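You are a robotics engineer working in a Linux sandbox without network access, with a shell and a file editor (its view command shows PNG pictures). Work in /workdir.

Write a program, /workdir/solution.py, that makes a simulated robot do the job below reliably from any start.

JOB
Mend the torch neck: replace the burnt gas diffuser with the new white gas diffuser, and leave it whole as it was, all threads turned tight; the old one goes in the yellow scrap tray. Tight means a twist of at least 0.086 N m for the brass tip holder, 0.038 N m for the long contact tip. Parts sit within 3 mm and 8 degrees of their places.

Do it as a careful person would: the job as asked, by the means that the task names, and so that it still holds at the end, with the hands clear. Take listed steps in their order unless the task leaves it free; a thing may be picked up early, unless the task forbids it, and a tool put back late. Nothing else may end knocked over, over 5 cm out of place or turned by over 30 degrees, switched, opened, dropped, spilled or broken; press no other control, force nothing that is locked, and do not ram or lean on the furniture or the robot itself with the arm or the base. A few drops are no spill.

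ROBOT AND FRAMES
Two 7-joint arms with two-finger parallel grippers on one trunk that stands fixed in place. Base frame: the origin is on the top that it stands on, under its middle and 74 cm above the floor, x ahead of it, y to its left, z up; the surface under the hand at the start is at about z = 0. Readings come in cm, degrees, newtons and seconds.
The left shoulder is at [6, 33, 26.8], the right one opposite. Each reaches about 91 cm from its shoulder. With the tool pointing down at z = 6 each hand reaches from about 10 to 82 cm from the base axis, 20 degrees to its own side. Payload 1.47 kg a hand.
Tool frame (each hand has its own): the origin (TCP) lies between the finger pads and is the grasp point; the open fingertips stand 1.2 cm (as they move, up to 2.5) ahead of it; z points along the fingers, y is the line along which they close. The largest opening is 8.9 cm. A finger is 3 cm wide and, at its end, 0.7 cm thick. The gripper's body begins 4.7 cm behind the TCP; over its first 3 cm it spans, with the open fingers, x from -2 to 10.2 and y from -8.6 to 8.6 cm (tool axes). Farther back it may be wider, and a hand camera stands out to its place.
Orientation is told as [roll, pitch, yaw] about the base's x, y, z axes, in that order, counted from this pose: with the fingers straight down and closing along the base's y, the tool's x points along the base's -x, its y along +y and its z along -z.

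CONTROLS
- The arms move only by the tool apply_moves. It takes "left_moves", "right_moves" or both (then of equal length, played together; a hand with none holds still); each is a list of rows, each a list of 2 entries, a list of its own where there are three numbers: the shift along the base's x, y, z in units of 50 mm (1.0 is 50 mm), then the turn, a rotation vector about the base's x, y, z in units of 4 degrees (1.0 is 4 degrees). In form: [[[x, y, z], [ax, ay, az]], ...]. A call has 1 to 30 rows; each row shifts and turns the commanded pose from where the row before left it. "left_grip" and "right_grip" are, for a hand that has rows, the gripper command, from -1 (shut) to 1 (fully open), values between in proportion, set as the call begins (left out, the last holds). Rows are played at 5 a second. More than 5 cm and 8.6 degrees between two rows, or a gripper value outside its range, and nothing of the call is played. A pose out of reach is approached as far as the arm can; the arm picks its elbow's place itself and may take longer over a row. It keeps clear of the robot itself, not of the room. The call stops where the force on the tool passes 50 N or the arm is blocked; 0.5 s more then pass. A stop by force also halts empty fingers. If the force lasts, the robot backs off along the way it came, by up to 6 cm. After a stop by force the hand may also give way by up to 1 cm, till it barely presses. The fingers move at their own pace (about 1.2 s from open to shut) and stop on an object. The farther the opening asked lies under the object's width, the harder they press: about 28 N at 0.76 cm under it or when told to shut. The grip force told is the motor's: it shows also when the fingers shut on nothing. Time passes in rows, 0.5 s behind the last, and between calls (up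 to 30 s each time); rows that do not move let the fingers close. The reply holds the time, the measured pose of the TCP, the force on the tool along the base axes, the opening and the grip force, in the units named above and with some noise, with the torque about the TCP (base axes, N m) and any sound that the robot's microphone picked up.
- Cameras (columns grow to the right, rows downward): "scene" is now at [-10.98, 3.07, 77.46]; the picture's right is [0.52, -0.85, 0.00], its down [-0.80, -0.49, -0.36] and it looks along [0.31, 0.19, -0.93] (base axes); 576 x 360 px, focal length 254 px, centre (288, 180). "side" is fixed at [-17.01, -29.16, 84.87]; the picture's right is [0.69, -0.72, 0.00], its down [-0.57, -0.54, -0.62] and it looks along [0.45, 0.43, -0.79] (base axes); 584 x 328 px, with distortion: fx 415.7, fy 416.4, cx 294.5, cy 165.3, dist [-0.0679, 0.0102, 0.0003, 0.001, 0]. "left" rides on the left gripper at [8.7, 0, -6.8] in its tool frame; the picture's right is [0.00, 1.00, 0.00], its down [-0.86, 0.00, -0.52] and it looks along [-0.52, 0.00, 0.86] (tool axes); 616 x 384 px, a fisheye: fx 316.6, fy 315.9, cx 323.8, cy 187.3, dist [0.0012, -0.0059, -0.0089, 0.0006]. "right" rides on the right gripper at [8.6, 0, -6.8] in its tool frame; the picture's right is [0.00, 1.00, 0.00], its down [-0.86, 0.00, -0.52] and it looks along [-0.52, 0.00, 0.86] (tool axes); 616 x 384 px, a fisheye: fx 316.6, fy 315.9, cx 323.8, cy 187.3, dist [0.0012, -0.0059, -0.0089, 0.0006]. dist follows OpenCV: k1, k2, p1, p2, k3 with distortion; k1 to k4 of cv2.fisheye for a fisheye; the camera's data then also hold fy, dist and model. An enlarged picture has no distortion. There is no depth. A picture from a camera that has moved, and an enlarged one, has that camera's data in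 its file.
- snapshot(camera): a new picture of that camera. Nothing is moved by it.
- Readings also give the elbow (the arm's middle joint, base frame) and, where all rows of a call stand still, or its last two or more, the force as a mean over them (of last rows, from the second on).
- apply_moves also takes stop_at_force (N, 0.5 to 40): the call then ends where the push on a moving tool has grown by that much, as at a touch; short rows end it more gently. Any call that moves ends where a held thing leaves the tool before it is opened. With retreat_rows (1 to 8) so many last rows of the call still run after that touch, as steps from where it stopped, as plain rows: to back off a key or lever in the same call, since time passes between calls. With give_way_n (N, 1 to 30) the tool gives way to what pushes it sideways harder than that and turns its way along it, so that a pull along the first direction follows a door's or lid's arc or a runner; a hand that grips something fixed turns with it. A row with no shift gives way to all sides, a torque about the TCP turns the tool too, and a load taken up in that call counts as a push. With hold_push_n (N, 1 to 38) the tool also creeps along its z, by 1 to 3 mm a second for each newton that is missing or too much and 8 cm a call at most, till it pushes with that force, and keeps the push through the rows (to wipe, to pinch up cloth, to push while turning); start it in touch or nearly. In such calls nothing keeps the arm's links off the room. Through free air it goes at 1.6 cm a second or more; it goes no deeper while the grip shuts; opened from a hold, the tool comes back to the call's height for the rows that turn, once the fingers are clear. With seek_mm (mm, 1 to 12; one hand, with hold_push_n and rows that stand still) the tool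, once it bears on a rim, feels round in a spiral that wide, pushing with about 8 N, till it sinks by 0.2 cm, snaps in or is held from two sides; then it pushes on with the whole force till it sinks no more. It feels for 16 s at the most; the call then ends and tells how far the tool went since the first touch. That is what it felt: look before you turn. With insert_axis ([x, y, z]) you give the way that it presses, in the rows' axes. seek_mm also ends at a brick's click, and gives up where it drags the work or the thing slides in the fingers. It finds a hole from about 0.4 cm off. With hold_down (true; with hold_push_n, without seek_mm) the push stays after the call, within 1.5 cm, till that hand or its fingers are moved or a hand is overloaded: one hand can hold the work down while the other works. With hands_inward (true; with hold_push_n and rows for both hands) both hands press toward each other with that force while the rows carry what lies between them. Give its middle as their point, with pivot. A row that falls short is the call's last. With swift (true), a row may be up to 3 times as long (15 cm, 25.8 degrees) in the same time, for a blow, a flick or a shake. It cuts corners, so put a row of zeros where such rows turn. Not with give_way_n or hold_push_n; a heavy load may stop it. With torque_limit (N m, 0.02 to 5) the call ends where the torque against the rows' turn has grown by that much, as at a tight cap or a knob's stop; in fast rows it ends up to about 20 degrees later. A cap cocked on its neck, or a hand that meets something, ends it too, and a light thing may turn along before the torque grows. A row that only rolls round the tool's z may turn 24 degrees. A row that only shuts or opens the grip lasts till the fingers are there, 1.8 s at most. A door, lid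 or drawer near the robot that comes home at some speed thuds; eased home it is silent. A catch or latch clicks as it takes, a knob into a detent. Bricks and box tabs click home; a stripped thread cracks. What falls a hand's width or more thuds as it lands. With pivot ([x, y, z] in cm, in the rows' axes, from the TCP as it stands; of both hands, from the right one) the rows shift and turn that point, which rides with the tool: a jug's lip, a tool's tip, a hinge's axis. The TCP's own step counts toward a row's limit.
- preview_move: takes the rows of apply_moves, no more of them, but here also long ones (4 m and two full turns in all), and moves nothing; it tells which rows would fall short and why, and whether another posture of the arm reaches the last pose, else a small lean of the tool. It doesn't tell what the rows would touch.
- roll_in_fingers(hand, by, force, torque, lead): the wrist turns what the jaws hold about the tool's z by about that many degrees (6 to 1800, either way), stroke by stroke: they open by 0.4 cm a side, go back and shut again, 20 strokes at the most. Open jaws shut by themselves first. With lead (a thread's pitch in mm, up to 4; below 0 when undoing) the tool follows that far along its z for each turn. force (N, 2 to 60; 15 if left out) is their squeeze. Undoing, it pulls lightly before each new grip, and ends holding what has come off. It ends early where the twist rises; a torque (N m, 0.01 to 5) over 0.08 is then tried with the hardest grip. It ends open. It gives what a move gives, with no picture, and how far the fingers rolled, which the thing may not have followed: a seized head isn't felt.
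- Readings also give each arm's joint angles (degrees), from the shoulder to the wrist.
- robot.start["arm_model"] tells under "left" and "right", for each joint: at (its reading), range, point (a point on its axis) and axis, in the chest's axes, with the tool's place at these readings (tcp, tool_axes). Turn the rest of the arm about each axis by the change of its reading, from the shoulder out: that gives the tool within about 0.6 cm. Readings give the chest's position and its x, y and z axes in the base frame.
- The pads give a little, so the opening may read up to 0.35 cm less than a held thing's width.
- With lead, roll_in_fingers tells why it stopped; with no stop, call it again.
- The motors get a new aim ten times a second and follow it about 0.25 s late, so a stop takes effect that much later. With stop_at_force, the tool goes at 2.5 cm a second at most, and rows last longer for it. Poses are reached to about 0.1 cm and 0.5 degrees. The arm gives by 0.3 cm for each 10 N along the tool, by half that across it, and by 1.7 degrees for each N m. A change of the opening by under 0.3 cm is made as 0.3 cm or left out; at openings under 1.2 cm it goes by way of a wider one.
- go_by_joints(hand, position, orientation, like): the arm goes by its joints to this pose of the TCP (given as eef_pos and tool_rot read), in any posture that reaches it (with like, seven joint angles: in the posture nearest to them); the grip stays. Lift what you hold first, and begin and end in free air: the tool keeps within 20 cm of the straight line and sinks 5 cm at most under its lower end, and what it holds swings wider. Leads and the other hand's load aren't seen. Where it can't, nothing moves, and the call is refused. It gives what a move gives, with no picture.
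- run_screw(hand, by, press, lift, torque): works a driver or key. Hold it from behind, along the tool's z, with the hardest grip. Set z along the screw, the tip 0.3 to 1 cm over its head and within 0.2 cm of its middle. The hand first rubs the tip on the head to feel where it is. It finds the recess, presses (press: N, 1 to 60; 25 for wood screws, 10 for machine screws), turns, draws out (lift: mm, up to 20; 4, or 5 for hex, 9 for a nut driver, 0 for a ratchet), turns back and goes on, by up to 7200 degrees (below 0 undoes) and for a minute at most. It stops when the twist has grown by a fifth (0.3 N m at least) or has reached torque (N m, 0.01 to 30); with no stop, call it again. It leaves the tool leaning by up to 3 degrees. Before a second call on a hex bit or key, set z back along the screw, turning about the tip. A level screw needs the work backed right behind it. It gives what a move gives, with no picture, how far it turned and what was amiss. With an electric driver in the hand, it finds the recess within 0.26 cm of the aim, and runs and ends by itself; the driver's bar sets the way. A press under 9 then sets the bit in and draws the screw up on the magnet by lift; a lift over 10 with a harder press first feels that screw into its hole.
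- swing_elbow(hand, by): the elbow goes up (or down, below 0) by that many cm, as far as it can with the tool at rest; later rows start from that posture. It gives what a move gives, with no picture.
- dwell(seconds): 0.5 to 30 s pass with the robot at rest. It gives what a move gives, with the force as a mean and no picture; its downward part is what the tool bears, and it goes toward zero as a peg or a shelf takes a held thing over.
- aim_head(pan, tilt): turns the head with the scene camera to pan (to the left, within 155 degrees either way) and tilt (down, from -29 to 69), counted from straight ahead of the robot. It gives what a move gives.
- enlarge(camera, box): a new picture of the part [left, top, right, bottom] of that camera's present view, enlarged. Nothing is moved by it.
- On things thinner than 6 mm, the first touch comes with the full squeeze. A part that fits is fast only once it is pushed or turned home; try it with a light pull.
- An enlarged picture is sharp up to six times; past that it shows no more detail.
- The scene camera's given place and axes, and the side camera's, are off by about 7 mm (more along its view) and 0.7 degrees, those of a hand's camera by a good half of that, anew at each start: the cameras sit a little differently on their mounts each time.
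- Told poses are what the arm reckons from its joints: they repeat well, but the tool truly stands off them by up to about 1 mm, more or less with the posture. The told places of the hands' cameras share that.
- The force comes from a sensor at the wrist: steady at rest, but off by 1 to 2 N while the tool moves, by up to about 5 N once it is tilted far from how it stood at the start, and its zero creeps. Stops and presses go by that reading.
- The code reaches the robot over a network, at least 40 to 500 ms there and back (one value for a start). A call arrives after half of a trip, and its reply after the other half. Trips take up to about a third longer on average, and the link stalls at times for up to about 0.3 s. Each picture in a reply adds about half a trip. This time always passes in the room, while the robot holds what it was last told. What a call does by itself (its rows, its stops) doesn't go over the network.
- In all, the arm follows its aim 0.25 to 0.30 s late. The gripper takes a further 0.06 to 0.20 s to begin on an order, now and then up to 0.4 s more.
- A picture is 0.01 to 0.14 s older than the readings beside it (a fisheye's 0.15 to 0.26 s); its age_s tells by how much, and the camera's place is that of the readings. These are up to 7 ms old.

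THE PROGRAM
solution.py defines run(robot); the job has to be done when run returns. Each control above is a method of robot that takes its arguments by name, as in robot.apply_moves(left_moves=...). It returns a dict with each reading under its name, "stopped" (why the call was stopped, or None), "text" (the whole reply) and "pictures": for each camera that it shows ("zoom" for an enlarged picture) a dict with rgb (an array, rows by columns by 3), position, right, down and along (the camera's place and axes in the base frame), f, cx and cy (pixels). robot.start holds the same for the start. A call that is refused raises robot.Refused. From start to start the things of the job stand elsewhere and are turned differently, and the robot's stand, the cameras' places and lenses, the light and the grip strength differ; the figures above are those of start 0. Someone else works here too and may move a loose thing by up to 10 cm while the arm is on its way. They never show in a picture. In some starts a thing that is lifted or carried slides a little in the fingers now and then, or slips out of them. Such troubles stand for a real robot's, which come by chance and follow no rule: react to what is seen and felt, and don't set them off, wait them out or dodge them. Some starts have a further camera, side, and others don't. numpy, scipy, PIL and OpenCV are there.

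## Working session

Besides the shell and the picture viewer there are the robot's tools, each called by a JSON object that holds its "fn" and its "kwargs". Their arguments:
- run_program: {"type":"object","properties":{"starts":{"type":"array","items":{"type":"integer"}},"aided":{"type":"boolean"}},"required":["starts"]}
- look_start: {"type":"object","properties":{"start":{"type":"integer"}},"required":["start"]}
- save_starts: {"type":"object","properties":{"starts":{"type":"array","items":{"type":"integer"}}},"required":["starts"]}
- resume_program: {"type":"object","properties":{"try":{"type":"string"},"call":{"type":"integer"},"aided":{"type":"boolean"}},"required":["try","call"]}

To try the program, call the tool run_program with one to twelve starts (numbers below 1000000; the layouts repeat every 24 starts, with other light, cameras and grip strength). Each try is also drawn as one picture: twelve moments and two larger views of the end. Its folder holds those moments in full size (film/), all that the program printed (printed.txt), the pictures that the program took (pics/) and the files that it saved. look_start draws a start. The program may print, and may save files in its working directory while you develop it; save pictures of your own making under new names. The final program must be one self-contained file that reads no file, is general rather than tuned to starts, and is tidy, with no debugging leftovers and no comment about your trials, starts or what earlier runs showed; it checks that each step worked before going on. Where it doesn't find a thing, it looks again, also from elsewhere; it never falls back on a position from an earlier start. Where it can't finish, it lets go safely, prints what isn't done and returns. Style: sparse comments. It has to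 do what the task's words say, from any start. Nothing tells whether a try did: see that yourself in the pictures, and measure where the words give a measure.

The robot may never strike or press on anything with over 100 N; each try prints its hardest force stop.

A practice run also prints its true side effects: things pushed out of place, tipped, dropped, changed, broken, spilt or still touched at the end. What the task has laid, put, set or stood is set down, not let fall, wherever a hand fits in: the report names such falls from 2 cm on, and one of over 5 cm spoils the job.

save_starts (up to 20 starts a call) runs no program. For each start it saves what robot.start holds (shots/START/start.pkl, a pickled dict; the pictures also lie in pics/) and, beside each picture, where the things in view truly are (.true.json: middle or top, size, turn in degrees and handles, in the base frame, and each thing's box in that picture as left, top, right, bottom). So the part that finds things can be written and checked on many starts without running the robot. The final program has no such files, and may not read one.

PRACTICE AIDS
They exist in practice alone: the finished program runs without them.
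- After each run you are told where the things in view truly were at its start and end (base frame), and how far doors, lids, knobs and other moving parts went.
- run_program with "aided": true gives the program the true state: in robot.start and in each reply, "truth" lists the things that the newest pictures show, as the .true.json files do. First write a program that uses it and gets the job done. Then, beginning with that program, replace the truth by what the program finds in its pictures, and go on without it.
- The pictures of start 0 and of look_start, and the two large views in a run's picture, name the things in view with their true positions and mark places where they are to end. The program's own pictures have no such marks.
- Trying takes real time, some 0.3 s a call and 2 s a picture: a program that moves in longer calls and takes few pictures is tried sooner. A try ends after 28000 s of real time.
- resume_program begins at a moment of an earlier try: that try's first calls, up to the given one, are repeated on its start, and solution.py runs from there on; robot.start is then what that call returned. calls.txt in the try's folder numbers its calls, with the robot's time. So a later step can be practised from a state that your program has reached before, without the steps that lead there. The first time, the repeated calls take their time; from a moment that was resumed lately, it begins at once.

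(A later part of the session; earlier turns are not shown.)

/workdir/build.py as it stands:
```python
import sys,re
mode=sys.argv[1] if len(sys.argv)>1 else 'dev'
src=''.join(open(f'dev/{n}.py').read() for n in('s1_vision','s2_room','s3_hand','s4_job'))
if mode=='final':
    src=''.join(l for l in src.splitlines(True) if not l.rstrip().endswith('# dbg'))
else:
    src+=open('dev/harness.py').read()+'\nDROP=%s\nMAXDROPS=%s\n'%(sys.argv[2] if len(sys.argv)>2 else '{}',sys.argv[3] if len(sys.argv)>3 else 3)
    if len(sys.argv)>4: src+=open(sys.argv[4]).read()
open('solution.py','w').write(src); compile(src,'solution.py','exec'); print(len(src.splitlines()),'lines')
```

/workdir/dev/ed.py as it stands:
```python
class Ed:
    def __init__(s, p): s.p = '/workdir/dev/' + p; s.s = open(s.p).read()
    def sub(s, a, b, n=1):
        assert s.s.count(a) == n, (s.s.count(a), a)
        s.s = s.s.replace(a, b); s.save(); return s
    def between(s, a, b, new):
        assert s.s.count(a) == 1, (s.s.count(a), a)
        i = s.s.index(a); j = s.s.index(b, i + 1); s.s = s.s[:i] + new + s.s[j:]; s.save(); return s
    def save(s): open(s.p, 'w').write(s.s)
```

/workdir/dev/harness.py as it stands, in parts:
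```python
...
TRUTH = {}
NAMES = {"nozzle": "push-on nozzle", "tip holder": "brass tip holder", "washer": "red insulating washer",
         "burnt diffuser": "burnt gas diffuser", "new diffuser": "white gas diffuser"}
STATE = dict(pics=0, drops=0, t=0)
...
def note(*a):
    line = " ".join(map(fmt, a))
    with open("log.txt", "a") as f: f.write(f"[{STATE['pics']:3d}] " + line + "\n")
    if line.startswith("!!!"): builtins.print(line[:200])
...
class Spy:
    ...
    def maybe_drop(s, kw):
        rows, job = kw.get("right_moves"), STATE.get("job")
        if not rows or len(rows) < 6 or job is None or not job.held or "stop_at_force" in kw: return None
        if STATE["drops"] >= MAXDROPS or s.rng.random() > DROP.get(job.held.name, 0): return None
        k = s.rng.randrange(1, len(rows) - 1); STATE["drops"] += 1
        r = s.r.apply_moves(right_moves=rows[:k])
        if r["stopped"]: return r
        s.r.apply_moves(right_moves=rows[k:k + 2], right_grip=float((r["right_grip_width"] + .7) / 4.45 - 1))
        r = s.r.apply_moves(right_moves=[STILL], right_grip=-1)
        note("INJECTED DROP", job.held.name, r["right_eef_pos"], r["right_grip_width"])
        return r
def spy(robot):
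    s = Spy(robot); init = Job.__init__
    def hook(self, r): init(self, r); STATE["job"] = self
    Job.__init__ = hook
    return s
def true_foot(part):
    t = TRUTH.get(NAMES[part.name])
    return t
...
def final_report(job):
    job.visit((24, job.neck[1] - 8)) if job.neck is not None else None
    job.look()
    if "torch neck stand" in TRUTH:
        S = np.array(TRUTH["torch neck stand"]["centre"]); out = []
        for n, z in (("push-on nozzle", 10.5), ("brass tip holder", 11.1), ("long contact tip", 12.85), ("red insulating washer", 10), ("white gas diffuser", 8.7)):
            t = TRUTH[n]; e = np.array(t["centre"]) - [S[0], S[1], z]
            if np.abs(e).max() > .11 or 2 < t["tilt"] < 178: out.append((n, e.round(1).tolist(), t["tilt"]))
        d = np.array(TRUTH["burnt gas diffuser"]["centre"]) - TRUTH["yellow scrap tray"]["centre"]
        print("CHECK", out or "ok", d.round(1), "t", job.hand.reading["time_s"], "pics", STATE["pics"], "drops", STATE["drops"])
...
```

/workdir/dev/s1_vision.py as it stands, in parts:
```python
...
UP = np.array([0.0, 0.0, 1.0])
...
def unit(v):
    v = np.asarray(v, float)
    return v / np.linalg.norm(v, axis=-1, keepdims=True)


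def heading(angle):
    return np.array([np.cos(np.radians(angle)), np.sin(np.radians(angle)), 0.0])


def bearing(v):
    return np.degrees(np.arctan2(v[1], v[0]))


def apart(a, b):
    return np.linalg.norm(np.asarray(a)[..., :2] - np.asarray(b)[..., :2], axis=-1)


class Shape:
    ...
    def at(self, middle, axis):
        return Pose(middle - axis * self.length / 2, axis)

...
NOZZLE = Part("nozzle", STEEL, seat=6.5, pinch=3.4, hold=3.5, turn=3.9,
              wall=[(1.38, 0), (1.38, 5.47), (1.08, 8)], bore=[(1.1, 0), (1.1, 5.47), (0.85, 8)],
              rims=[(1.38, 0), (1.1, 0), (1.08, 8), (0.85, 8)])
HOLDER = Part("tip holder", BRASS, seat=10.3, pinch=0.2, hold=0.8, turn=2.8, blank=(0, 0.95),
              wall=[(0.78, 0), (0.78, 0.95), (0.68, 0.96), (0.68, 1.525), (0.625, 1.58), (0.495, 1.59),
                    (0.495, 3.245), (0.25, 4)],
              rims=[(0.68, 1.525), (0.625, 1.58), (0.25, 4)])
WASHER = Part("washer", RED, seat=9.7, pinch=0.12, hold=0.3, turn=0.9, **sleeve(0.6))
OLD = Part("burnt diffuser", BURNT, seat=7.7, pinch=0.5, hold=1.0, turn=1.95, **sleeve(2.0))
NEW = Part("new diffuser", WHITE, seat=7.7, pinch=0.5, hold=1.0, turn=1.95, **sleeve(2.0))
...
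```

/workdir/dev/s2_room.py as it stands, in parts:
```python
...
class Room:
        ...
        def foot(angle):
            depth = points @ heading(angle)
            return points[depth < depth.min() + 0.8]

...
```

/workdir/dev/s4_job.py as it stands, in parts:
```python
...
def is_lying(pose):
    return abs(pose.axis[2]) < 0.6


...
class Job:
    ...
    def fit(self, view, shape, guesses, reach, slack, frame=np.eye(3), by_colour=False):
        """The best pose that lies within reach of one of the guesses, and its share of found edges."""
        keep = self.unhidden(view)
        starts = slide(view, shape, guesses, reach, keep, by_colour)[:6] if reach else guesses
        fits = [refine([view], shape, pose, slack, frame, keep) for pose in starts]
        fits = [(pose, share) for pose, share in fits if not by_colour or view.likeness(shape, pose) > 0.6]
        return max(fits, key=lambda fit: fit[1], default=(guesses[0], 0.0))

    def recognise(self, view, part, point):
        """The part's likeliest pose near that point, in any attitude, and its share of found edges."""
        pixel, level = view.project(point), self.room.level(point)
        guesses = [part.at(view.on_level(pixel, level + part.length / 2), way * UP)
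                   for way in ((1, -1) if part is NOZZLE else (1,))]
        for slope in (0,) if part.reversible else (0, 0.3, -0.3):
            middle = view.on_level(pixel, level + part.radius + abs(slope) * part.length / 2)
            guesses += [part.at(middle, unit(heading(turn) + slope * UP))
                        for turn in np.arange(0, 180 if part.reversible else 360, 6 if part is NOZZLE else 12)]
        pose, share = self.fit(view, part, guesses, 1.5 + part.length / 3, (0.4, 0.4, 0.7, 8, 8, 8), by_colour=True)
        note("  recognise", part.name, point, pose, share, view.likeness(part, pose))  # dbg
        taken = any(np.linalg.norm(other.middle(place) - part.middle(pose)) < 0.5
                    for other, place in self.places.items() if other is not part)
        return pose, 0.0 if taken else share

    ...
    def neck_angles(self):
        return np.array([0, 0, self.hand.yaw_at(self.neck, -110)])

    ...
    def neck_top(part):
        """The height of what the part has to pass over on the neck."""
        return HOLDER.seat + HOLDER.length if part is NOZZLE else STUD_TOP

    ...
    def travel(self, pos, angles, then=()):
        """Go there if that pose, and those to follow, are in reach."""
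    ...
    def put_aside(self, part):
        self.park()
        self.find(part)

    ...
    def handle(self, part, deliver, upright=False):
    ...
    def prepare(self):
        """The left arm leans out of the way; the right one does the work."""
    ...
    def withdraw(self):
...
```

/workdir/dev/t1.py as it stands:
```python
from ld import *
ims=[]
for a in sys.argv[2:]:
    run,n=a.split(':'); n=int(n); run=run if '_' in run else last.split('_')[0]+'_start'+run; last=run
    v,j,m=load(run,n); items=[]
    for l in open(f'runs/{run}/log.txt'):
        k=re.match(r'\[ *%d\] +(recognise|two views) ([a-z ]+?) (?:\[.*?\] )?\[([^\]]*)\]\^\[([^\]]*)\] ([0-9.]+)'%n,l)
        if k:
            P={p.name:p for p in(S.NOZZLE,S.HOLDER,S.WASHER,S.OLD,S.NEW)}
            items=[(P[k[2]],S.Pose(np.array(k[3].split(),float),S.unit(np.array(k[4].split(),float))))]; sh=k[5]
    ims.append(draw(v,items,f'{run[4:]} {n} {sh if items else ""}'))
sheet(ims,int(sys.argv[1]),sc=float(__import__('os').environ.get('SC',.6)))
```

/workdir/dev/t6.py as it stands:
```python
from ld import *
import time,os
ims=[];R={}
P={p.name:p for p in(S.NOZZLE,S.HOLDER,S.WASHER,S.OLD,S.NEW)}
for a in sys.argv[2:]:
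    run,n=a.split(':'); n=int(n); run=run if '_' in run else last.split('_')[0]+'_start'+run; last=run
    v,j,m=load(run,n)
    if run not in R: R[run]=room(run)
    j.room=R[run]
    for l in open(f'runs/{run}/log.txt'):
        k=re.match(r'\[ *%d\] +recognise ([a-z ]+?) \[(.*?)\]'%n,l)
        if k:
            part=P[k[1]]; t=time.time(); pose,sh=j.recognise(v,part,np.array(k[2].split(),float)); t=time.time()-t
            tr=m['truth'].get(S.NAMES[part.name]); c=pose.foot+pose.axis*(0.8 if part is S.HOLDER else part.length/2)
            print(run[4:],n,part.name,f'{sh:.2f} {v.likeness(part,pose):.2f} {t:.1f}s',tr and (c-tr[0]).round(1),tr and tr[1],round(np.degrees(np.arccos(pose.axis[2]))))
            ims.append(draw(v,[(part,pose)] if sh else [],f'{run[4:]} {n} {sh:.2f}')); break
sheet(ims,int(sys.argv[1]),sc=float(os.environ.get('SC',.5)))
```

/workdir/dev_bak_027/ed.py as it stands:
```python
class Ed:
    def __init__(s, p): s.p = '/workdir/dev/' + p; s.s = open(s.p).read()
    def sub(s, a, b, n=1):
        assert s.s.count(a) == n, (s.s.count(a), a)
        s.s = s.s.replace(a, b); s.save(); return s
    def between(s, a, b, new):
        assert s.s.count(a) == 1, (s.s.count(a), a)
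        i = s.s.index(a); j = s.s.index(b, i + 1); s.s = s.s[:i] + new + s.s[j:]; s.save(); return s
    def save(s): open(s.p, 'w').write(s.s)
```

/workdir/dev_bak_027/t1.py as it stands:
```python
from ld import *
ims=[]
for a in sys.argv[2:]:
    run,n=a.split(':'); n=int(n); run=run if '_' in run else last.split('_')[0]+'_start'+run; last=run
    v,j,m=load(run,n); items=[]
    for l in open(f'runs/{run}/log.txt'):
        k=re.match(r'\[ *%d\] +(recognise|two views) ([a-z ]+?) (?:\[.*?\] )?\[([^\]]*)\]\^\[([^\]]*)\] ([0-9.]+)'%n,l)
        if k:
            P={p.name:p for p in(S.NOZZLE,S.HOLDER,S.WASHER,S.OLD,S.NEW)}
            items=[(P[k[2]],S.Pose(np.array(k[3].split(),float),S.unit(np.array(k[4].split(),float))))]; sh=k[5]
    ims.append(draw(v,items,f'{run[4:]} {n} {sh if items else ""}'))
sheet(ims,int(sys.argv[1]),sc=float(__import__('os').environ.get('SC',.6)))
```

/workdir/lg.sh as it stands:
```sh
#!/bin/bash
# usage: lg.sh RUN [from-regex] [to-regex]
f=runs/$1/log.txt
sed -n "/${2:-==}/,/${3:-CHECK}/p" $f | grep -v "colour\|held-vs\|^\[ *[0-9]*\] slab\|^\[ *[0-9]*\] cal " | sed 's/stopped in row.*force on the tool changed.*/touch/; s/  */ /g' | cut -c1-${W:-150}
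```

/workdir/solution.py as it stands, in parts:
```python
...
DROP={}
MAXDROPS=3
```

View /workdir/v/a.png

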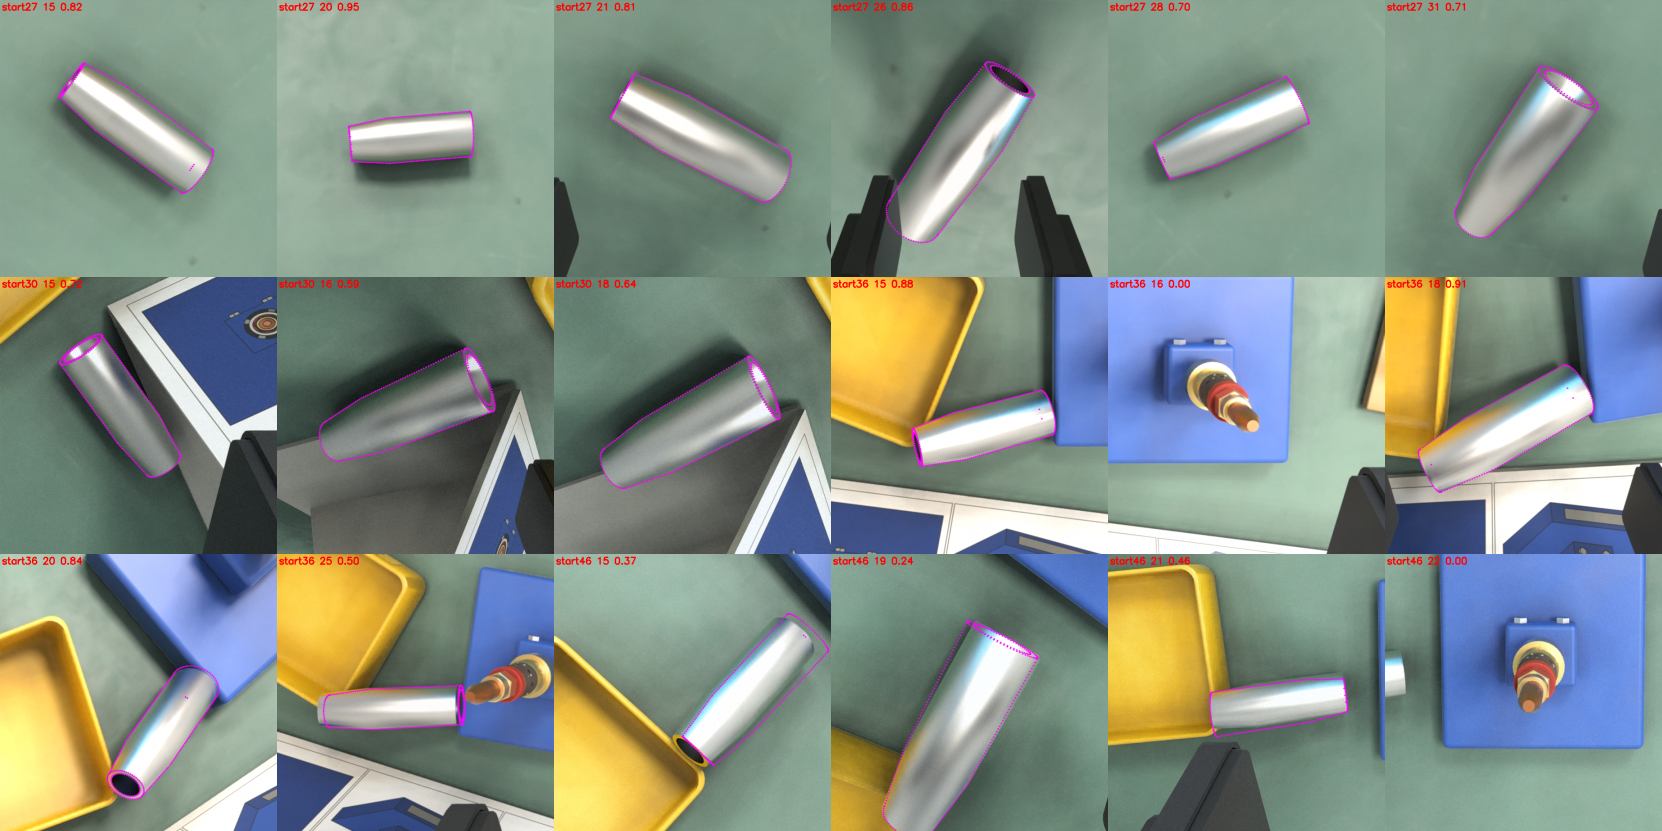

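```bash
cd /workdir && python3 - <<'E'
import sys; sys.path.insert(0,'dev')
from ed import Ed
e=Ed('s4_job.py')
e.sub('''        pose, share = self.fit(view, part, guesses, 1.5 + part.length / 3, (0.4, 0.4, 0.7, 8, 8, 8), by_colour=True)
''','''        slack = (0.4, 0.4, 0.7, 8, 8, 8)
        pose, share = self.fit(view, part, guesses, 1.5 + part.length / 3, slack, by_colour=True)
        if share and is_lying(pose):
            middle, turn = part.middle(pose), bearing(pose.axis)
            guesses = [part.at(middle + nearer * unit(view.origin - middle), way * unit(heading(turn + swing) + slope * UP))
                       for nearer, way, swing, slope
                       in product((-0.7, 0, 0.7, 1.4), (1, -1), (-3, -1, 1, 3), np.linspace(-0.5, 0.5, 9))]
            pose, share = max((pose, share), self.fit(view, part, guesses, 0.8, slack, by_colour=True),
                              key=lambda fit: fit[1])
''')
e.sub("by_colour)[:6]","by_colour)[:8]")
E
python3 build.py; SC=0.45 python3 dev/t6.py 6 026_start27:15 27:20 27:21 27:26 27:28 27:31 30:15 30:16 30:18 36:15 36:16 36:18 36:20 36:25 46:15 46:19 46:21 46:22
```

```text
1499 lines
start27 15 nozzle 0.82 1.00 0.9s [ 0.   0.1 -0.1] 90 90
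start27 20 nozzle 0.95 1.00 1.0s [ 0.1  0.  -0.1] 90 90
start27 21 nozzle 0.82 1.00 0.9s [ 0.1 -0.  -0.3] 90 92
start27 26 nozzle 0.88 1.00 0.8s [ 0.   0.1 -0.1] 90 90
start27 28 nozzle 0.72 1.00 0.9s [ 0.3 -0.1 -1.1] 90 85
start27 31 nozzle 0.71 1.00 0.9s [ 0.   0.1 -0.1] 90 90
start30 15 nozzle 0.74 0.96 0.9s [ 0.2  0.1 -0.2] 90 89
start30 16 nozzle 0.61 1.00 0.9s [ 0.1  0.1 -0.1] 90 90
start30 18 nozzle 0.64 1.00 0.9s [ 0.2  0.1 -0.1] 90 90
start36 15 nozzle 0.88 0.79 0.9s [ 0.1 -0.  -0.1] 69 70
start36 16 nozzle 0.00 0.12 0.5s [-3.3 11.3  2.8] 69 0
start36 18 nozzle 0.92 0.83 0.8s [ 0.1 -0.  -0. ] 69 68
start36 20 nozzle 0.95 0.67 0.9s [ 0.1 -0.  -0.2] 69 69
start36 25 nozzle 0.88 0.96 1.0s [ 0.2 -0.3 -0.4] 69 64
start46 15 nozzle 0.72 0.79 1.1s [-0.   0.1 -0.4] 71 72
start46 19 nozzle 0.94 0.96 1.0s [-0.   0.1 -0.1] 71 71
start46 21 nozzle 0.69 0.92 1.1s [ 0.2 -0.1 -1.1] 71 105
start46 22 nozzle 0.00 0.00 0.6s [-0.9 11.9  2.9] 71 0
```

```bash
cd /workdir && python3 - <<'E'
import sys; sys.path.insert(0,'dev')
from ed import Ed
e=Ed('harness.py')
e.sub('''        if STATE["drops"] >= MAXDROPS or''','''        if np.hypot(*np.sum([r[0] for r in rows], 0)[:2]) < 1.5 and not s.rng.random() < DROP.get("vertical", 0): return None
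        if STATE["drops"] >= MAXDROPS or''')
e.sub('''    if "torch neck stand" in TRUTH:''','''    if all(n in TRUTH for n in ("torch neck stand", "long contact tip", "yellow scrap tray", *NAMES.values())):''')
E
cat > dev/x2.py <<'E'

def run(robot):
    global MAXDROPS
    robot = spy(robot); job = Job(robot); job.prepare(); res = []
    for part in (NOZZLE, HOLDER, WASHER, OLD, NEW):
        for cycle in range(2):
            note("==", part.name, cycle); t0 = job.hand.reading["time_s"]
            DROP.clear(); DROP[part.name] = 1; MAXDROPS = STATE["drops"] + 1
            def carry(part):
                if STATE["drops"] < MAXDROPS and apart(job.hand.pos, job.neck) > 8:
                    job.travel(job.neck + (job.neck_top(part) + 3 + job.in_hand.foot[2]) * UP, job.neck_angles())
                job.put_aside(part)
            try:
                job.handle(part, carry if cycle or part is NEW else lambda p: (job.put_aside(p)), upright=True)
                res.append(f"{part.name[:4]} {job.hand.reading['time_s'] - t0:.0f}")
            except Exception as x:
                if not isinstance(x, (Failure, Setback)): note(traceback.format_exc())
                t = true_foot(part)
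                res.append(f"FAIL {part.name[:4]} {x} {t and (t['centre'], t['tilt'])} pic{STATE['pics']}"); note("FAILED", x)
                job.withdraw(); job.places.pop(part, None) if 'cannot find' in str(x) else None
                break
    builtins.print("; ".join(res))
_print = print
def print(*a): note("PRINT", *a)
E
python3 build.py dev "{}" 3 dev/x2.py
```

```text
1524 lines
```

{"fn": "run_program", "kwargs": {"starts": [25,30,36,72], "aided": true}}

```text
start 25: the program ran to its end; ended at 1502 s after 934 calls; force stops 0; side effects: none; picture: runs/030_start25/film.png
truly, at the start (base frame, cm): white gas diffuser middle [28.6, 15.2, 1.9], turned -93.0 degrees; long contact tip middle [24.5, -2.0, 12.9], turned -90.0 degrees; push-on nozzle middle [24.5, -2.0, 10.5], turned -90.0 degrees; scrap tray top [25.9, -17.6, 0.4], turned -110.0 degrees; leaflet middle [48.4, -2.9, 12.8], turned -86.0 degrees; spares board middle [28.6, 15.2, 0.9], turned -93.0 degrees; yellow scrap tray middle [25.9, -17.6, 1.4], turned -110.0 degrees; torch neck stand middle [24.5, -2.0, 5.6], turned -90.0 degrees
truly, at the end (base frame, cm): white gas diffuser middle [33.7, -18.1, 1.0], turned -142.0 degrees; red insulating washer middle [52.0, -37.7, 0.3], turned -88.0 degrees; brass tip holder middle [39.0, -6.7, 0.8], turned -55.0 degrees; long contact tip middle [37.6, -7.8, 0.6], turned -55.0 degrees; push-on nozzle middle [37.7, -38.3, 4.0], turned -156.0 degrees; burnt gas diffuser middle [32.0, -51.7, 1.0], turned 161.0 degrees; scrap tray top [25.8, -17.9, 0.4], turned -111.0 degrees; leaflet middle [49.1, -2.8, 12.8], turned -84.0 degrees; yellow scrap tray middle [25.8, -17.9, 1.4], turned -111.0 degrees; blanket weight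 middle [32.3, 68.5, 2.3], turned -90.0 degrees; blanket weight middle [25.1, 69.3, 2.3], turned -90.0 degrees; torch neck stand middle [24.5, -2.0, 5.6], turned -90.0 degrees; blanket weight middle [17.8, 68.5, 2.3], turned -90.0 degrees; weight rack middle [21.5, 77.5, 0.9], turned -90.0 degrees; orange spatter blanket middle [24.5, 48.9, 2.3], its own corners [[22.6, 50.0, 0.1], [19.7, 35.6, 2.7], [24.0, 47.9, 6.7], [31.9, 64.5, 0.6]], 24% lying open; blanket weight middle [10.6, 69.3, 2.3], turned -90.0 degrees
!!! FOUND WRONG tip holder [39.0, -6.7, 0.8] [-13.39   4.27   3.12] tilt 96 112
!!! FOUND WRONG new diffuser [28.6, 15.2, 1.9] [ 11.59 -11.32  -2.38] tilt 0 87
nozz 182; nozz 141; FAIL tip  cannot find the tip holder ([39.0, -6.7, 0.8], 96) pic169; wash 165; wash 95; burn 101; burn 88; FAIL new  cannot reach the neck ([33.7, -18.1, 1.0], 180) pic310

start 30: the program ran to its end; ended at 1168 s after 820 calls; force stops 0; side effects: neck worn was dropped, not set down; picture: runs/030_start30/film.png
truly, at the start (base frame, cm): white gas diffuser middle [23.4, 17.0, 1.9], turned -124.0 degrees; long contact tip middle [24.5, -2.0, 12.9], turned -90.0 degrees; push-on nozzle middle [24.5, -2.0, 10.5], turned -90.0 degrees; scrap tray top [26.1, -20.2, 0.4], turned -92.0 degrees; yellow scrap tray middle [26.1, -20.2, 1.4], turned -92.0 degrees; leaflet middle [49.4, -1.7, 12.8], turned -107.0 degrees; torch neck stand middle [24.5, -2.0, 5.6], turned -90.0 degrees; spares board middle [23.4, 17.0, 0.9], turned -124.0 degrees; contact tip box middle [53.5, 30.0, 1.4], turned -90.0 degrees
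truly, at the end (base frame, cm): white gas diffuser middle [54.1, -39.2, 1.0], turned -127.0 degrees; red insulating washer middle [31.8, -10.0, 0.3], turned 120.0 degrees; brass tip holder middle [33.6, -19.2, 0.8], turned 21.0 degrees; long contact tip middle [34.1, -20.9, 0.6], turned 21.0 degrees; push-on nozzle middle [40.0, -35.6, 4.0], turned -169.0 degrees; burnt gas diffuser middle [35.6, -20.5, 1.1], turned -154.0 degrees; scrap tray top [25.8, -20.1, 0.4], turned -91.0 degrees; yellow scrap tray middle [25.8, -20.1, 1.4], turned -91.0 degrees; red tape gun middle [50.9, -74.9, 2.9], turned 0.0 degrees; blanket weight middle [32.3, 68.5, 2.3], turned -90.0 degrees; leaflet middle [49.5, -1.7, 12.8], turned -107.0 degrees; blanket weight middle [25.1, 69.3, 2.3], turned -90.0 degrees; blanket weight middle [17.8, 68.5, 2.3], turned -90.0 degrees; weight rack middle [21.5, 77.5, 0.9], turned -90.0 degrees; orange spatter blanket middle [24.5, 48.9, 2.3], its own corners [[22.6, 50.0, 0.1], [19.7, 35.6, 2.7], [24.0, 47.9, 6.7], [31.9, 64.5, 0.6]], 24% lying open; blanket weight middle [10.6, 69.3, 2.3], turned -90.0 degrees
!!! FOUND WRONG nozzle [40.0, -35.6, 1.3] [ 0.04  0.13 -0.4 ] tilt 90 90
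nozz 159; nozz 177; FAIL tip  too many setbacks with the tip holder ([33.6, -19.2, 0.8], 96) pic69; FAIL wash cannot find the washer ([33.2, -15.1, 0.3], 0) pic150; burn 76; FAIL burn too many setbacks with the burnt diffuser ([35.6, -20.5, 1.1], 95) pic188; new  77; new  156

start 36: the program ran to its end; ended at 1168 s after 814 calls; force stops 0; side effects: neck worn was dropped, not set down; picture: runs/030_start36/film.png
truly, at the start (base frame, cm): white gas diffuser middle [22.5, 21.2, 1.9], turned -101.0 degrees; long contact tip middle [24.5, 3.0, 12.9], turned -90.0 degrees; push-on nozzle middle [24.5, 3.0, 10.5], turned -90.0 degrees; scrap tray top [23.4, -13.5, 0.4], turned -111.0 degrees; leaflet middle [44.6, -0.3, 12.8], turned -98.0 degrees; spares board middle [22.5, 21.2, 0.9], turned -101.0 degrees; torch neck stand middle [24.5, 3.0, 5.6], turned -90.0 degrees; contact tip box middle [53.5, 35.0, 1.4], turned -90.0 degrees; yellow scrap tray middle [23.4, -13.5, 1.4], turned -111.0 degrees
truly, at the end (base frame, cm): white gas diffuser middle [48.0, -49.8, 1.0], turned 173.0 degrees; red insulating washer middle [34.0, -48.8, 0.3], turned 173.0 degrees; brass tip holder middle [52.3, -36.8, 0.8], turned -111.0 degrees; long contact tip middle [52.3, -36.8, 2.6], turned -111.0 degrees; push-on nozzle middle [38.0, -35.1, 4.0], turned 95.0 degrees; burnt gas diffuser middle [33.6, -5.3, 1.0], turned 62.0 degrees; scrap tray top [23.1, -13.4, 0.4], turned -112.0 degrees; red tape gun middle [50.9, -70.0, 2.9], turned 0.0 degrees; blanket weight middle [32.4, 73.5, 2.3], turned -90.0 degrees; blanket weight middle [25.1, 74.3, 2.3], turned -90.0 degrees; orange spatter blanket middle [24.5, 53.9, 2.3], its own corners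 [[22.6, 55.0, 0.1], [19.7, 40.6, 2.7], [24.0, 52.9, 6.7], [31.9, 69.5, 0.6]], 24% lying open; blanket weight middle [17.9, 73.5, 2.3], turned -90.0 degrees; weight rack middle [21.5, 82.5, 0.9], turned -90.0 degrees; yellow scrap tray middle [23.1, -13.4, 1.4], turned -112.0 degrees; blanket weight middle [10.6, 74.3, 2.3], turned -90.0 degrees
nozz 124; nozz 84; tip  189; tip  150; wash 80; wash 64; burn 96; FAIL burn too many setbacks with the burnt diffuser ([33.6, -5.3, 1.0], 90) pic127; new  85; new  136

start 72: the program ran to its end; ended at 823 s after 661 calls; force stops 0; side effects: none; picture: runs/030_start72/film.png
truly, at the start (base frame, cm): white gas diffuser middle [29.0, 26.3, 1.9], turned -94.0 degrees; long contact tip middle [24.5, 8.0, 12.9], turned -90.0 degrees; push-on nozzle middle [24.5, 8.0, 10.5], turned -90.0 degrees; scrap tray top [23.8, -7.9, 0.4], turned -64.0 degrees; leaflet middle [50.6, 2.8, 12.8], turned -81.0 degrees; contact tip box middle [53.5, 40.0, 1.4], turned -90.0 degrees; gas nozzle box middle [61.5, 40.0, 1.8], turned -90.0 degrees; orange spatter blanket middle [24.4, 58.9, 2.3], its own corners [[22.6, 60.0, 0.1], [19.7, 45.6, 2.7], [24.0, 57.9, 6.7], [31.9, 74.5, 0.6]], 24% lying open; drive roller box middle [69.5, 40.0, 1.6], turned -90.0 degrees; yellow scrap tray middle [23.8, -7.9, 1.4], turned -64.0 degrees
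truly, at the end (base frame, cm): white gas diffuser middle [38.0, -32.0, 1.0], turned -107.0 degrees; long contact tip middle [24.5, 8.0, 12.9], turned -90.0 degrees; push-on nozzle middle [24.3, 8.1, 11.4], turned 101.0 degrees; scrap tray top [23.8, -8.1, 0.4], turned -64.0 degrees; yellow scrap tray middle [23.8, -8.1, 1.4], turned -64.0 degrees; red tape gun middle [50.9, -64.9, 2.9], turned 0.0 degrees; leaflet middle [50.6, 2.8, 12.8], turned -81.0 degrees; orange spatter blanket middle [24.4, 58.9, 2.3], its own corners [[22.6, 60.0, 0.1], [19.7, 45.6, 2.7], [24.0, 57.9, 6.7], [31.9, 74.5, 0.6]], 24% lying open; blanket weight middle [32.3, 78.5, 2.3], turned -90.0 degrees; blanket weight middle [25.1, 79.3, 2.3], turned -90.0 degrees; blanket weight middle [17.8, 78.5, 2.3], turned -90.0 degrees; torch neck stand middle [24.5, 8.0, 5.6], turned -90.0 degrees
nozz 159; FAIL nozz cannot find the nozzle ([24.5, 8.2, 11.4], 3) pic79; FAIL tip  cannot find the tip holder ([24.5, 8.0, 11.1], 0) pic138; FAIL wash cannot find the washer ([24.5, 8.0, 10.0], 0) pic200; FAIL burn cannot find the burnt diffuser ([24.5, 8.0, 8.7], 0) pic261; new  90; new  78
```

```bash
cd /workdir && W=140 ./lg.sh 030_start25 "== tip holder 0" "FAILED" | grep -v candidates | head -70; echo; W=140 ./lg.sh 030_start25 "== new diffuser 0" "FAILED" | head -40
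```

```text
[ 49] == tip holder 0
[ 50] on neck tip holder [-0.034 0.014 -0.006] [-0. -0.002 1. ] 0.97 0.54
[ 50] found tip holder [24.5, -2.0, 11.1] [-0.06 -0.04 -0.01] tilt 0 0
[ 50] roll [ 0.041 0.108 13.43 ] [-0.1 -0.5 39.2] 2.44 strokes: 6
[ 51] on neck tip holder [-0.026 0.003 0.321] [-0. -0.002 1. ] 0.95 0.62
[ 51] found tip holder [24.5, -2.0, 11.4] [-0.05 -0.05 0.02] tilt 0 0
[ 51] roll it has come off its thread and is still held [ 0.031 0.108 13.93 ] [ 0. -0.2 29.3] 1.57 stopped: it has come off its thread and i
[ 51] INJECTED DROP tip holder [28.83, -7.59, 18.8] 0.00
[ 51] PRINT Trying again: the tip holder slipped out of the fingers.
[ 51] search tip holder [28.834 -7.585 16.071]
[ 53] recognise tip holder [30.533 -5.03 1. ] [29.39 -5.65 1.29]^[ 0.84 0.49 -0.26] 0.96 0.92
[ 54] recognise tip holder [31.059 -4.677 0.777] [28.91 -5.73 3. ]^[ 0.83 0.47 -0.3 ] 0.97 0.83
[ 55] recognise tip holder [30.574 -4.79 2.402] [29.84 -6.78 0.73]^[0.56 0.76 0.34] 0.54 0.92
[ 55] two views tip holder [28.84 -5.71 3.1 ]^[ 0.83 0.46 -0.3 ] 0.89
[ 55] found tip holder [29.5, -5.3, 2.9] [ 0. -0.04 -0.04] tilt 107 108
[ 55] grasp Grasp(pos=array([31.419, -4.268, 4.111]), angles=array([ 0. , 0. , 29.189]), opening=np.float64(2.3899999999999997), width=np.fl
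[ 56] confirm tip holder [0.002 0.008 0.001] 0.92 0.75
[ 56] descent stopped [0.05 0.069 0.419] [ 0.4 -0.4 1.2]
[ 57] confirm tip holder [-0. 0. -0.] 0.00 0.00
[ 57] PRINT Trying again: the tip holder has been moved.
[ 58] recognise tip holder [30.503 -4.78 2.494] [29.94 -4.99 1.5 ]^[0. 0. 1.] 0.00 0.00
[ 58] search tip holder [28.839 -5.709 3.098]
[ 60] recognise tip holder [26.415 -1.104 1. ] [25.86 -1.36 1.5 ]^[0. 0. 1.] 0.00 0.17
[ 61] recognise tip holder [ 27.674 -13.098 1. ] [ 24.35 -12.39 0.42]^[0.03 0.03 1. ] 0.23 0.62
[ 62] recognise tip holder [ 23.554 -23.053 1. ] [ 23.34 -22.44 0.4 ]^[0. 0. 1.] 0.00 0.00
[ 63] recognise tip holder [40.212 1.914 1. ] [39.65 1.74 0. ]^[0. 0. 1.] 0.00 0.00
[ 64] recognise tip holder [ 36.977 -36.902 1. ] [ 36.5 -36.13 0. ]^[0. 0. 1.] 0.00 0.00
[ 65] recognise tip holder [ 41.394 -44.416 1. ] [ 40.81 -43.46 0. ]^[0. 0. 1.] 0.00 0.00
[ 66] recognise tip holder [42.654 -0.393 1. ] [42.03 -0.51 0. ]^[0. 0. 1.] 0.00 0.00
[ 67] recognise tip holder [43.905 -8.748 1. ] [43.26 -8.66 0. ]^[0. 0. 1.] 0.00 0.00
[ 68] recognise tip holder [46.194 2.644 1. ] [45.49 2.45 0. ]^[0. 0. 1.] 0.00 0.00
[ 69] recognise tip holder [ 47.485 -20.325 1. ] [ 46.75 -19.96 0. ]^[0. 0. 1.] 0.00 0.00
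[ 71] recognise tip holder [ 27.746 -12.924 1. ] [ 22.74 -13.21 1.96]^[ 0.94 -0.21 -0.28] 0.24 1.00
[ 72] recognise tip holder [24.336 3.961 1. ] [23.57 -2.19 3.35]^[ 0.55 0.72 -0.41] 0.48 0.79
[ 73] recognise tip holder [38.979 -2.579 1. ] [38.99 -7.07 -0.04]^[-0.02 0.03 1. ] 0.30 0.79
[ 74] recognise tip holder [ 24.044 -22.859 1. ] [ 23.75 -21.37 2.65]^[-0.88 0.15 -0.45] 0.27 1.00
[ 75] recognise tip holder [39.762 1.669 1. ] [39.39 1.06 0. ]^[0. 0. 1.] 0.00 0.00
[ 76] recognise tip holder [ 41.57 -12.561 1. ] [ 41.15 -12.82 0. ]^[0. 0. 1.] 0.00 0.00
[ 77] recognise tip holder [ 36.844 -37.301 1. ] [ 36.54 -36.95 0. ]^[0. 0. 1.] 0.00 0.00
[ 78] recognise tip holder [ 40.286 -41.314 1. ] [ 39.9 -40.87 0. ]^[0. 0. 1.] 0.00 0.00
[ 79] recognise tip holder [ 65.614 -19.942 1. ] [ 64.61 -20.02 0. ]^[0. 0. 1.] 0.00 0.00
[ 80] recognise tip holder [ 67.226 -14.812 1. ] [ 66.18 -15.01 0. ]^[0. 0. 1.] 0.00 0.17
[ 81] recognise tip holder [24.676 -0.743 2.528] [23.65 -1.59 4.5 ]^[ 0.96 0.14 -0.23] 0.42 0.79
[ 82] recognise tip holder [25.577 -1.308 4.041] [25.19 -1.74 4.31]^[ 0.49 -0.78 -0.38] 0.46 0.83
[ 82] two views tip holder [25.21 -1.8 4.22]^[ 0.49 -0.78 -0.38] 0.36
[ 82] !!! FOUND WRONG tip holder [39.0, -6.7, 0.8] [-13.39 4.27 3.12] tilt 96 112
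[ 82] PRINT Trying again: found no way to take the tip holder.
[ 82] ['heard: thud']
[ 83] recognise tip holder [26.198 -3.369 3.463] [26.21 -3.65 3.19]^[ 0.8 -0.41 -0.44] 0.47 0.79
[ 84] recognise tip holder [27.817 -4.466 2.315] [27.35 -4.67 1.5 ]^[0. 0. 1.] 0.00 0.00
[ 84] two views tip holder [26.21 -3.64 3.19]^[ 0.8 -0.41 -0.44] 0.20
[ 84] search tip holder [25.214 -1.8 4.218]
[ 86] recognise tip holder [26.537 -0.899 1. ] [25.99 -1.17 1.5 ]^[0. 0. 1.] 0.00 0.42
[ 87] recognise tip holder [ 27.562 -13.04 1. ] [ 21.79 -11.09 3.34]^[ 0.85 -0.27 -0.45] 0.32 0.83
[ 88] recognise tip holder [ 24.342 -23.18 1. ] [ 24.11 -22.57 0.4 ]^[0. 0. 1.] 0.00 0.00
[ 89] recognise tip holder [ 37.089 -36.945 1. ] [ 36.61 -36.17 0. ]^[0. 0. 1.] 0.00 0.00
[ 90] recognise tip holder [ 45.006 -38.587 1. ] [ 44.33 -37.77 0. ]^[0. 0. 1.] 0.00 0.00
[ 91] recognise tip holder [ 41.488 -44.475 1. ] [ 40.9 -43.52 0. ]^[0. 0. 1.] 0.00 0.00
[ 92] recognise tip holder [42.66 -0.332 1. ] [42.04 -0.45 0. ]^[0. 0. 1.] 0.00 0.00
[ 93] recognise tip holder [42.852 2.695 1. ] [42.23 2.5 0. ]^[0. 0. 1.] 0.00 0.00
[ 94] recognise tip holder [43.877 -8.732 1. ] [43.23 -8.65 0. ]^[0. 0. 1.] 0.00 0.00
[ 95] recognise tip holder [46.285 2.629 1. ] [45.58 2.43 0. ]^[0. 0. 1.] 0.00 0.00
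[ 96] recognise tip holder [ 23.499 -11.633 2.451] [ 21.62 -11.2 1.78]^[ 0.85 -0.37 -0.37] 0.22 0.71
[ 98] recognise tip holder [27.947 -0.225 1. ] [26.75 -1.72 3.15]^[-0.68 -0.56 -0.47] 0.43 0.79
[ 99] recognise tip holder [26.657 -8.549 1. ] [25.64 -4.92 1.81]^[ 0.28 -0.83 -0.49] 0.52 0.67
[100] recognise tip holder [ 26.628 -23.896 1. ] [ 26.35 -22.57 0.4 ]^[0. 0. 1.] 0.00 0.00
[101] recognise tip holder [ 28.059 -24.903 1. ] [ 27.83 -23.93 0. ]^[0. 0. 1.] 0.00 0.08
[102] recognise tip holder [ 37.193 -36.278 1. ] [ 36.74 -35.03 0. ]^[0. 0. 1.] 0.00 0.00
[103] recognise tip holder [ 67.206 -15.64 1. ] [ 66.01 -14.89 0. ]^[0. 0. 1.] 0.00 0.00
[104] recognise tip holder [ 68.572 -13.989 1. ] [ 67.35 -13.28 0. ]^[0. 0. 1.] 0.00 0.00

[235] == new diffuser 0
[236] inspect new diffuser [27.536 15.551 0.899] 0.25 1.00
[236] recognise new diffuser [28.351 15.122 1.9 ] [27.53 15.55 0.7 ]^[ 0.06 -0.02 1. ] 0.26 1.00
[236] search new diffuser [28.351 15.122 0.9 ]
[237] candidates [[28.4, 15.1, 2.0], [26.8, -8.1, 1.0], [23.4, -11.7, 1.0], [26.5, -24.4, 1.0], [37.1, -36.3, 1.0], [51.3, -36.6, 1.0], [40.
[238] recognise new diffuser [28.411 15.135 2. ] [28.01 15.21 0.98]^[-0.01 0. 1. ] 0.35 0.67
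[239] recognise new diffuser [26.813 -8.092 1. ] [26.81 -8.09 0. ]^[0. 0. 1.] 0.00 0.00
[240] recognise new diffuser [ 23.412 -11.727 1. ] [ 23.37 -11.46 0.4 ]^[0. 0. 1.] 0.00 0.00
[241] recognise new diffuser [ 26.453 -24.438 1. ] [ 26.45 -24.44 0. ]^[0. 0. 1.] 0.00 0.00
[242] recognise new diffuser [ 37.15 -36.349 1. ] [ 37.15 -36.35 0. ]^[0. 0. 1.] 0.00 0.00
[243] recognise new diffuser [ 51.316 -36.643 1. ] [ 51.32 -36.64 0. ]^[0. 0. 1.] 0.00 0.08
[244] recognise new diffuser [ 40.822 -46.462 1. ] [ 40.82 -46.46 0. ]^[0. 0. 1.] 0.00 0.33
[245] recognise new diffuser [ 67.544 -36.708 1. ] [ 67.54 -36.71 -0. ]^[0. 0. 1.] 0.00 0.75
[246] recognise new diffuser [ 31.981 -51.23 1. ] [ 31.98 -51.23 0. ]^[0. 0. 1.] 0.00 0.00
[247] recognise new diffuser [ 47.255 -22.913 1. ] [ 47.25 -22.91 0. ]^[0. 0. 1.] 0.00 0.08
[248] inspect new diffuser [27.436 15.026 0.978] 0.25 1.00
[248] recognise new diffuser [28.003 15.215 1.979] [27.47 15.03 0.75]^[ 0.03 -0. 1. ] 0.22 1.00
[249] candidates [[28.3, 15.1, 2.0], [26.4, -1.1, 1.0], [38.6, 1.1, 1.0], [27.6, -13.1, 1.0], [40.2, 2.1, 1.0], [29.7, -22.1, 1.0], [23.5, -
[250] recognise new diffuser [28.315 15.081 2. ] [28.34 15.13 0.9 ]^[0. 0. 1.] 0.00 0.71
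[251] recognise new diffuser [26.36 -1.094 1. ] [26.04 -1.25 1.5 ]^[0. 0. 1.] 0.00 0.00
[252] recognise new diffuser [38.552 1.058 1. ] [39.88 0.06 0.96]^[-0.1 0.99 0.02] 0.42 0.83
[253] recognise new diffuser [ 27.581 -13.057 1. ] [ 27.48 -12.98 0.4 ]^[0. 0. 1.] 0.00 0.00
[254] recognise new diffuser [40.214 2.139 1. ] [39.6 4.46 1.08]^[ 0.16 -0.97 -0.19] 0.34 1.00
[255] recognise new diffuser [ 29.662 -22.095 1. ] [ 29.54 -21.93 0.4 ]^[0. 0. 1.] 0.00 0.29
[256] recognise new diffuser [ 23.539 -23.022 1. ] [ 23.48 -22.85 0.4 ]^[0. 0. 1.] 0.00 0.00
[257] recognise new diffuser [ 54.634 -29.474 1. ] [ 54.63 -29.47 0. ]^[0. 0. 1.] 0.00 0.00
[258] recognise new diffuser [ 36.946 -36.93 1. ] [ 36.95 -36.93 0. ]^[0. 0. 1.] 0.00 0.00
[259] recognise new diffuser [42.634 -0.426 1. ] [44.28 -3.35 0.98]^[-0.1 0.99 -0.03] 0.45 1.00
[260] recognise new diffuser [44.18 -2.354 0.953] [44.16 -2.36 0. ]^[0. 0. 1.] 0.00 0.00
[261] recognise new diffuser [39.781 1.05 0.983] [39.87 -0.11 0.96]^[-0.12 0.99 0.01] 0.33 0.92
[262] recognise new diffuser [39.752 0.885 0.973] [39.13 1.34 1.78]^[0. 0.99 0.13] 0.30 1.00
[262] two views new diffuser [39.9 -0.1 0.97]^[-0.11 0.99 0.02] 0.26
[263] recognise new diffuser [39.754 3.495 0.889] [40.55 3.07 0.27]^[-0. 0.03 1. ] 0.26 0.62
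[264] candidates [[28.3, 15.1, 2.0], [24.4, 4.0, 1.0], [25.3, -3.9, 1.0], [47.1, 23.1, 1.0], [27.8, -13.0, 1.0], [39.7, 1.6, 1.0], [26.0, -1
[265] recognise new diffuser [28.315 15.081 2. ] [28.32 15.18 0.9 ]^[0. 0. 1.] 0.00 0.00
[266] recognise new diffuser [24.391 4.016 1. ] [24.39 4.02 0. ]^[0. 0. 1.] 0.00 0.00
[267] recognise new diffuser [25.273 -3.922 1. ] [25.24 -4.63 1.5 ]^[0. 0. 1.] 0.00 0.00
[268] recognise new diffuser [47.074 23.097 1. ] [45.79 21.64 0.5 ]^[ 0.57 -0.82 -0.02] 0.44 1.00
[269] recognise new diffuser [ 27.82 -12.966 1. ] [ 27.82 -12.97 0. ]^[0. 0. 1.] 0.00 0.00
[270] recognise new diffuser [39.749 1.629 1. ] [39.51 4.15 1.39]^[ 0.02 -0.99 0.14] 0.35 1.00
```

```bash
cd /workdir && SC=0.45 python3 dev/t1.py 6 030_start25:53 25:54 25:56 25:57 25:73 25:72 25:236 25:238 25:248 25:250 25:252 25:259
```

```text
(no output)
```

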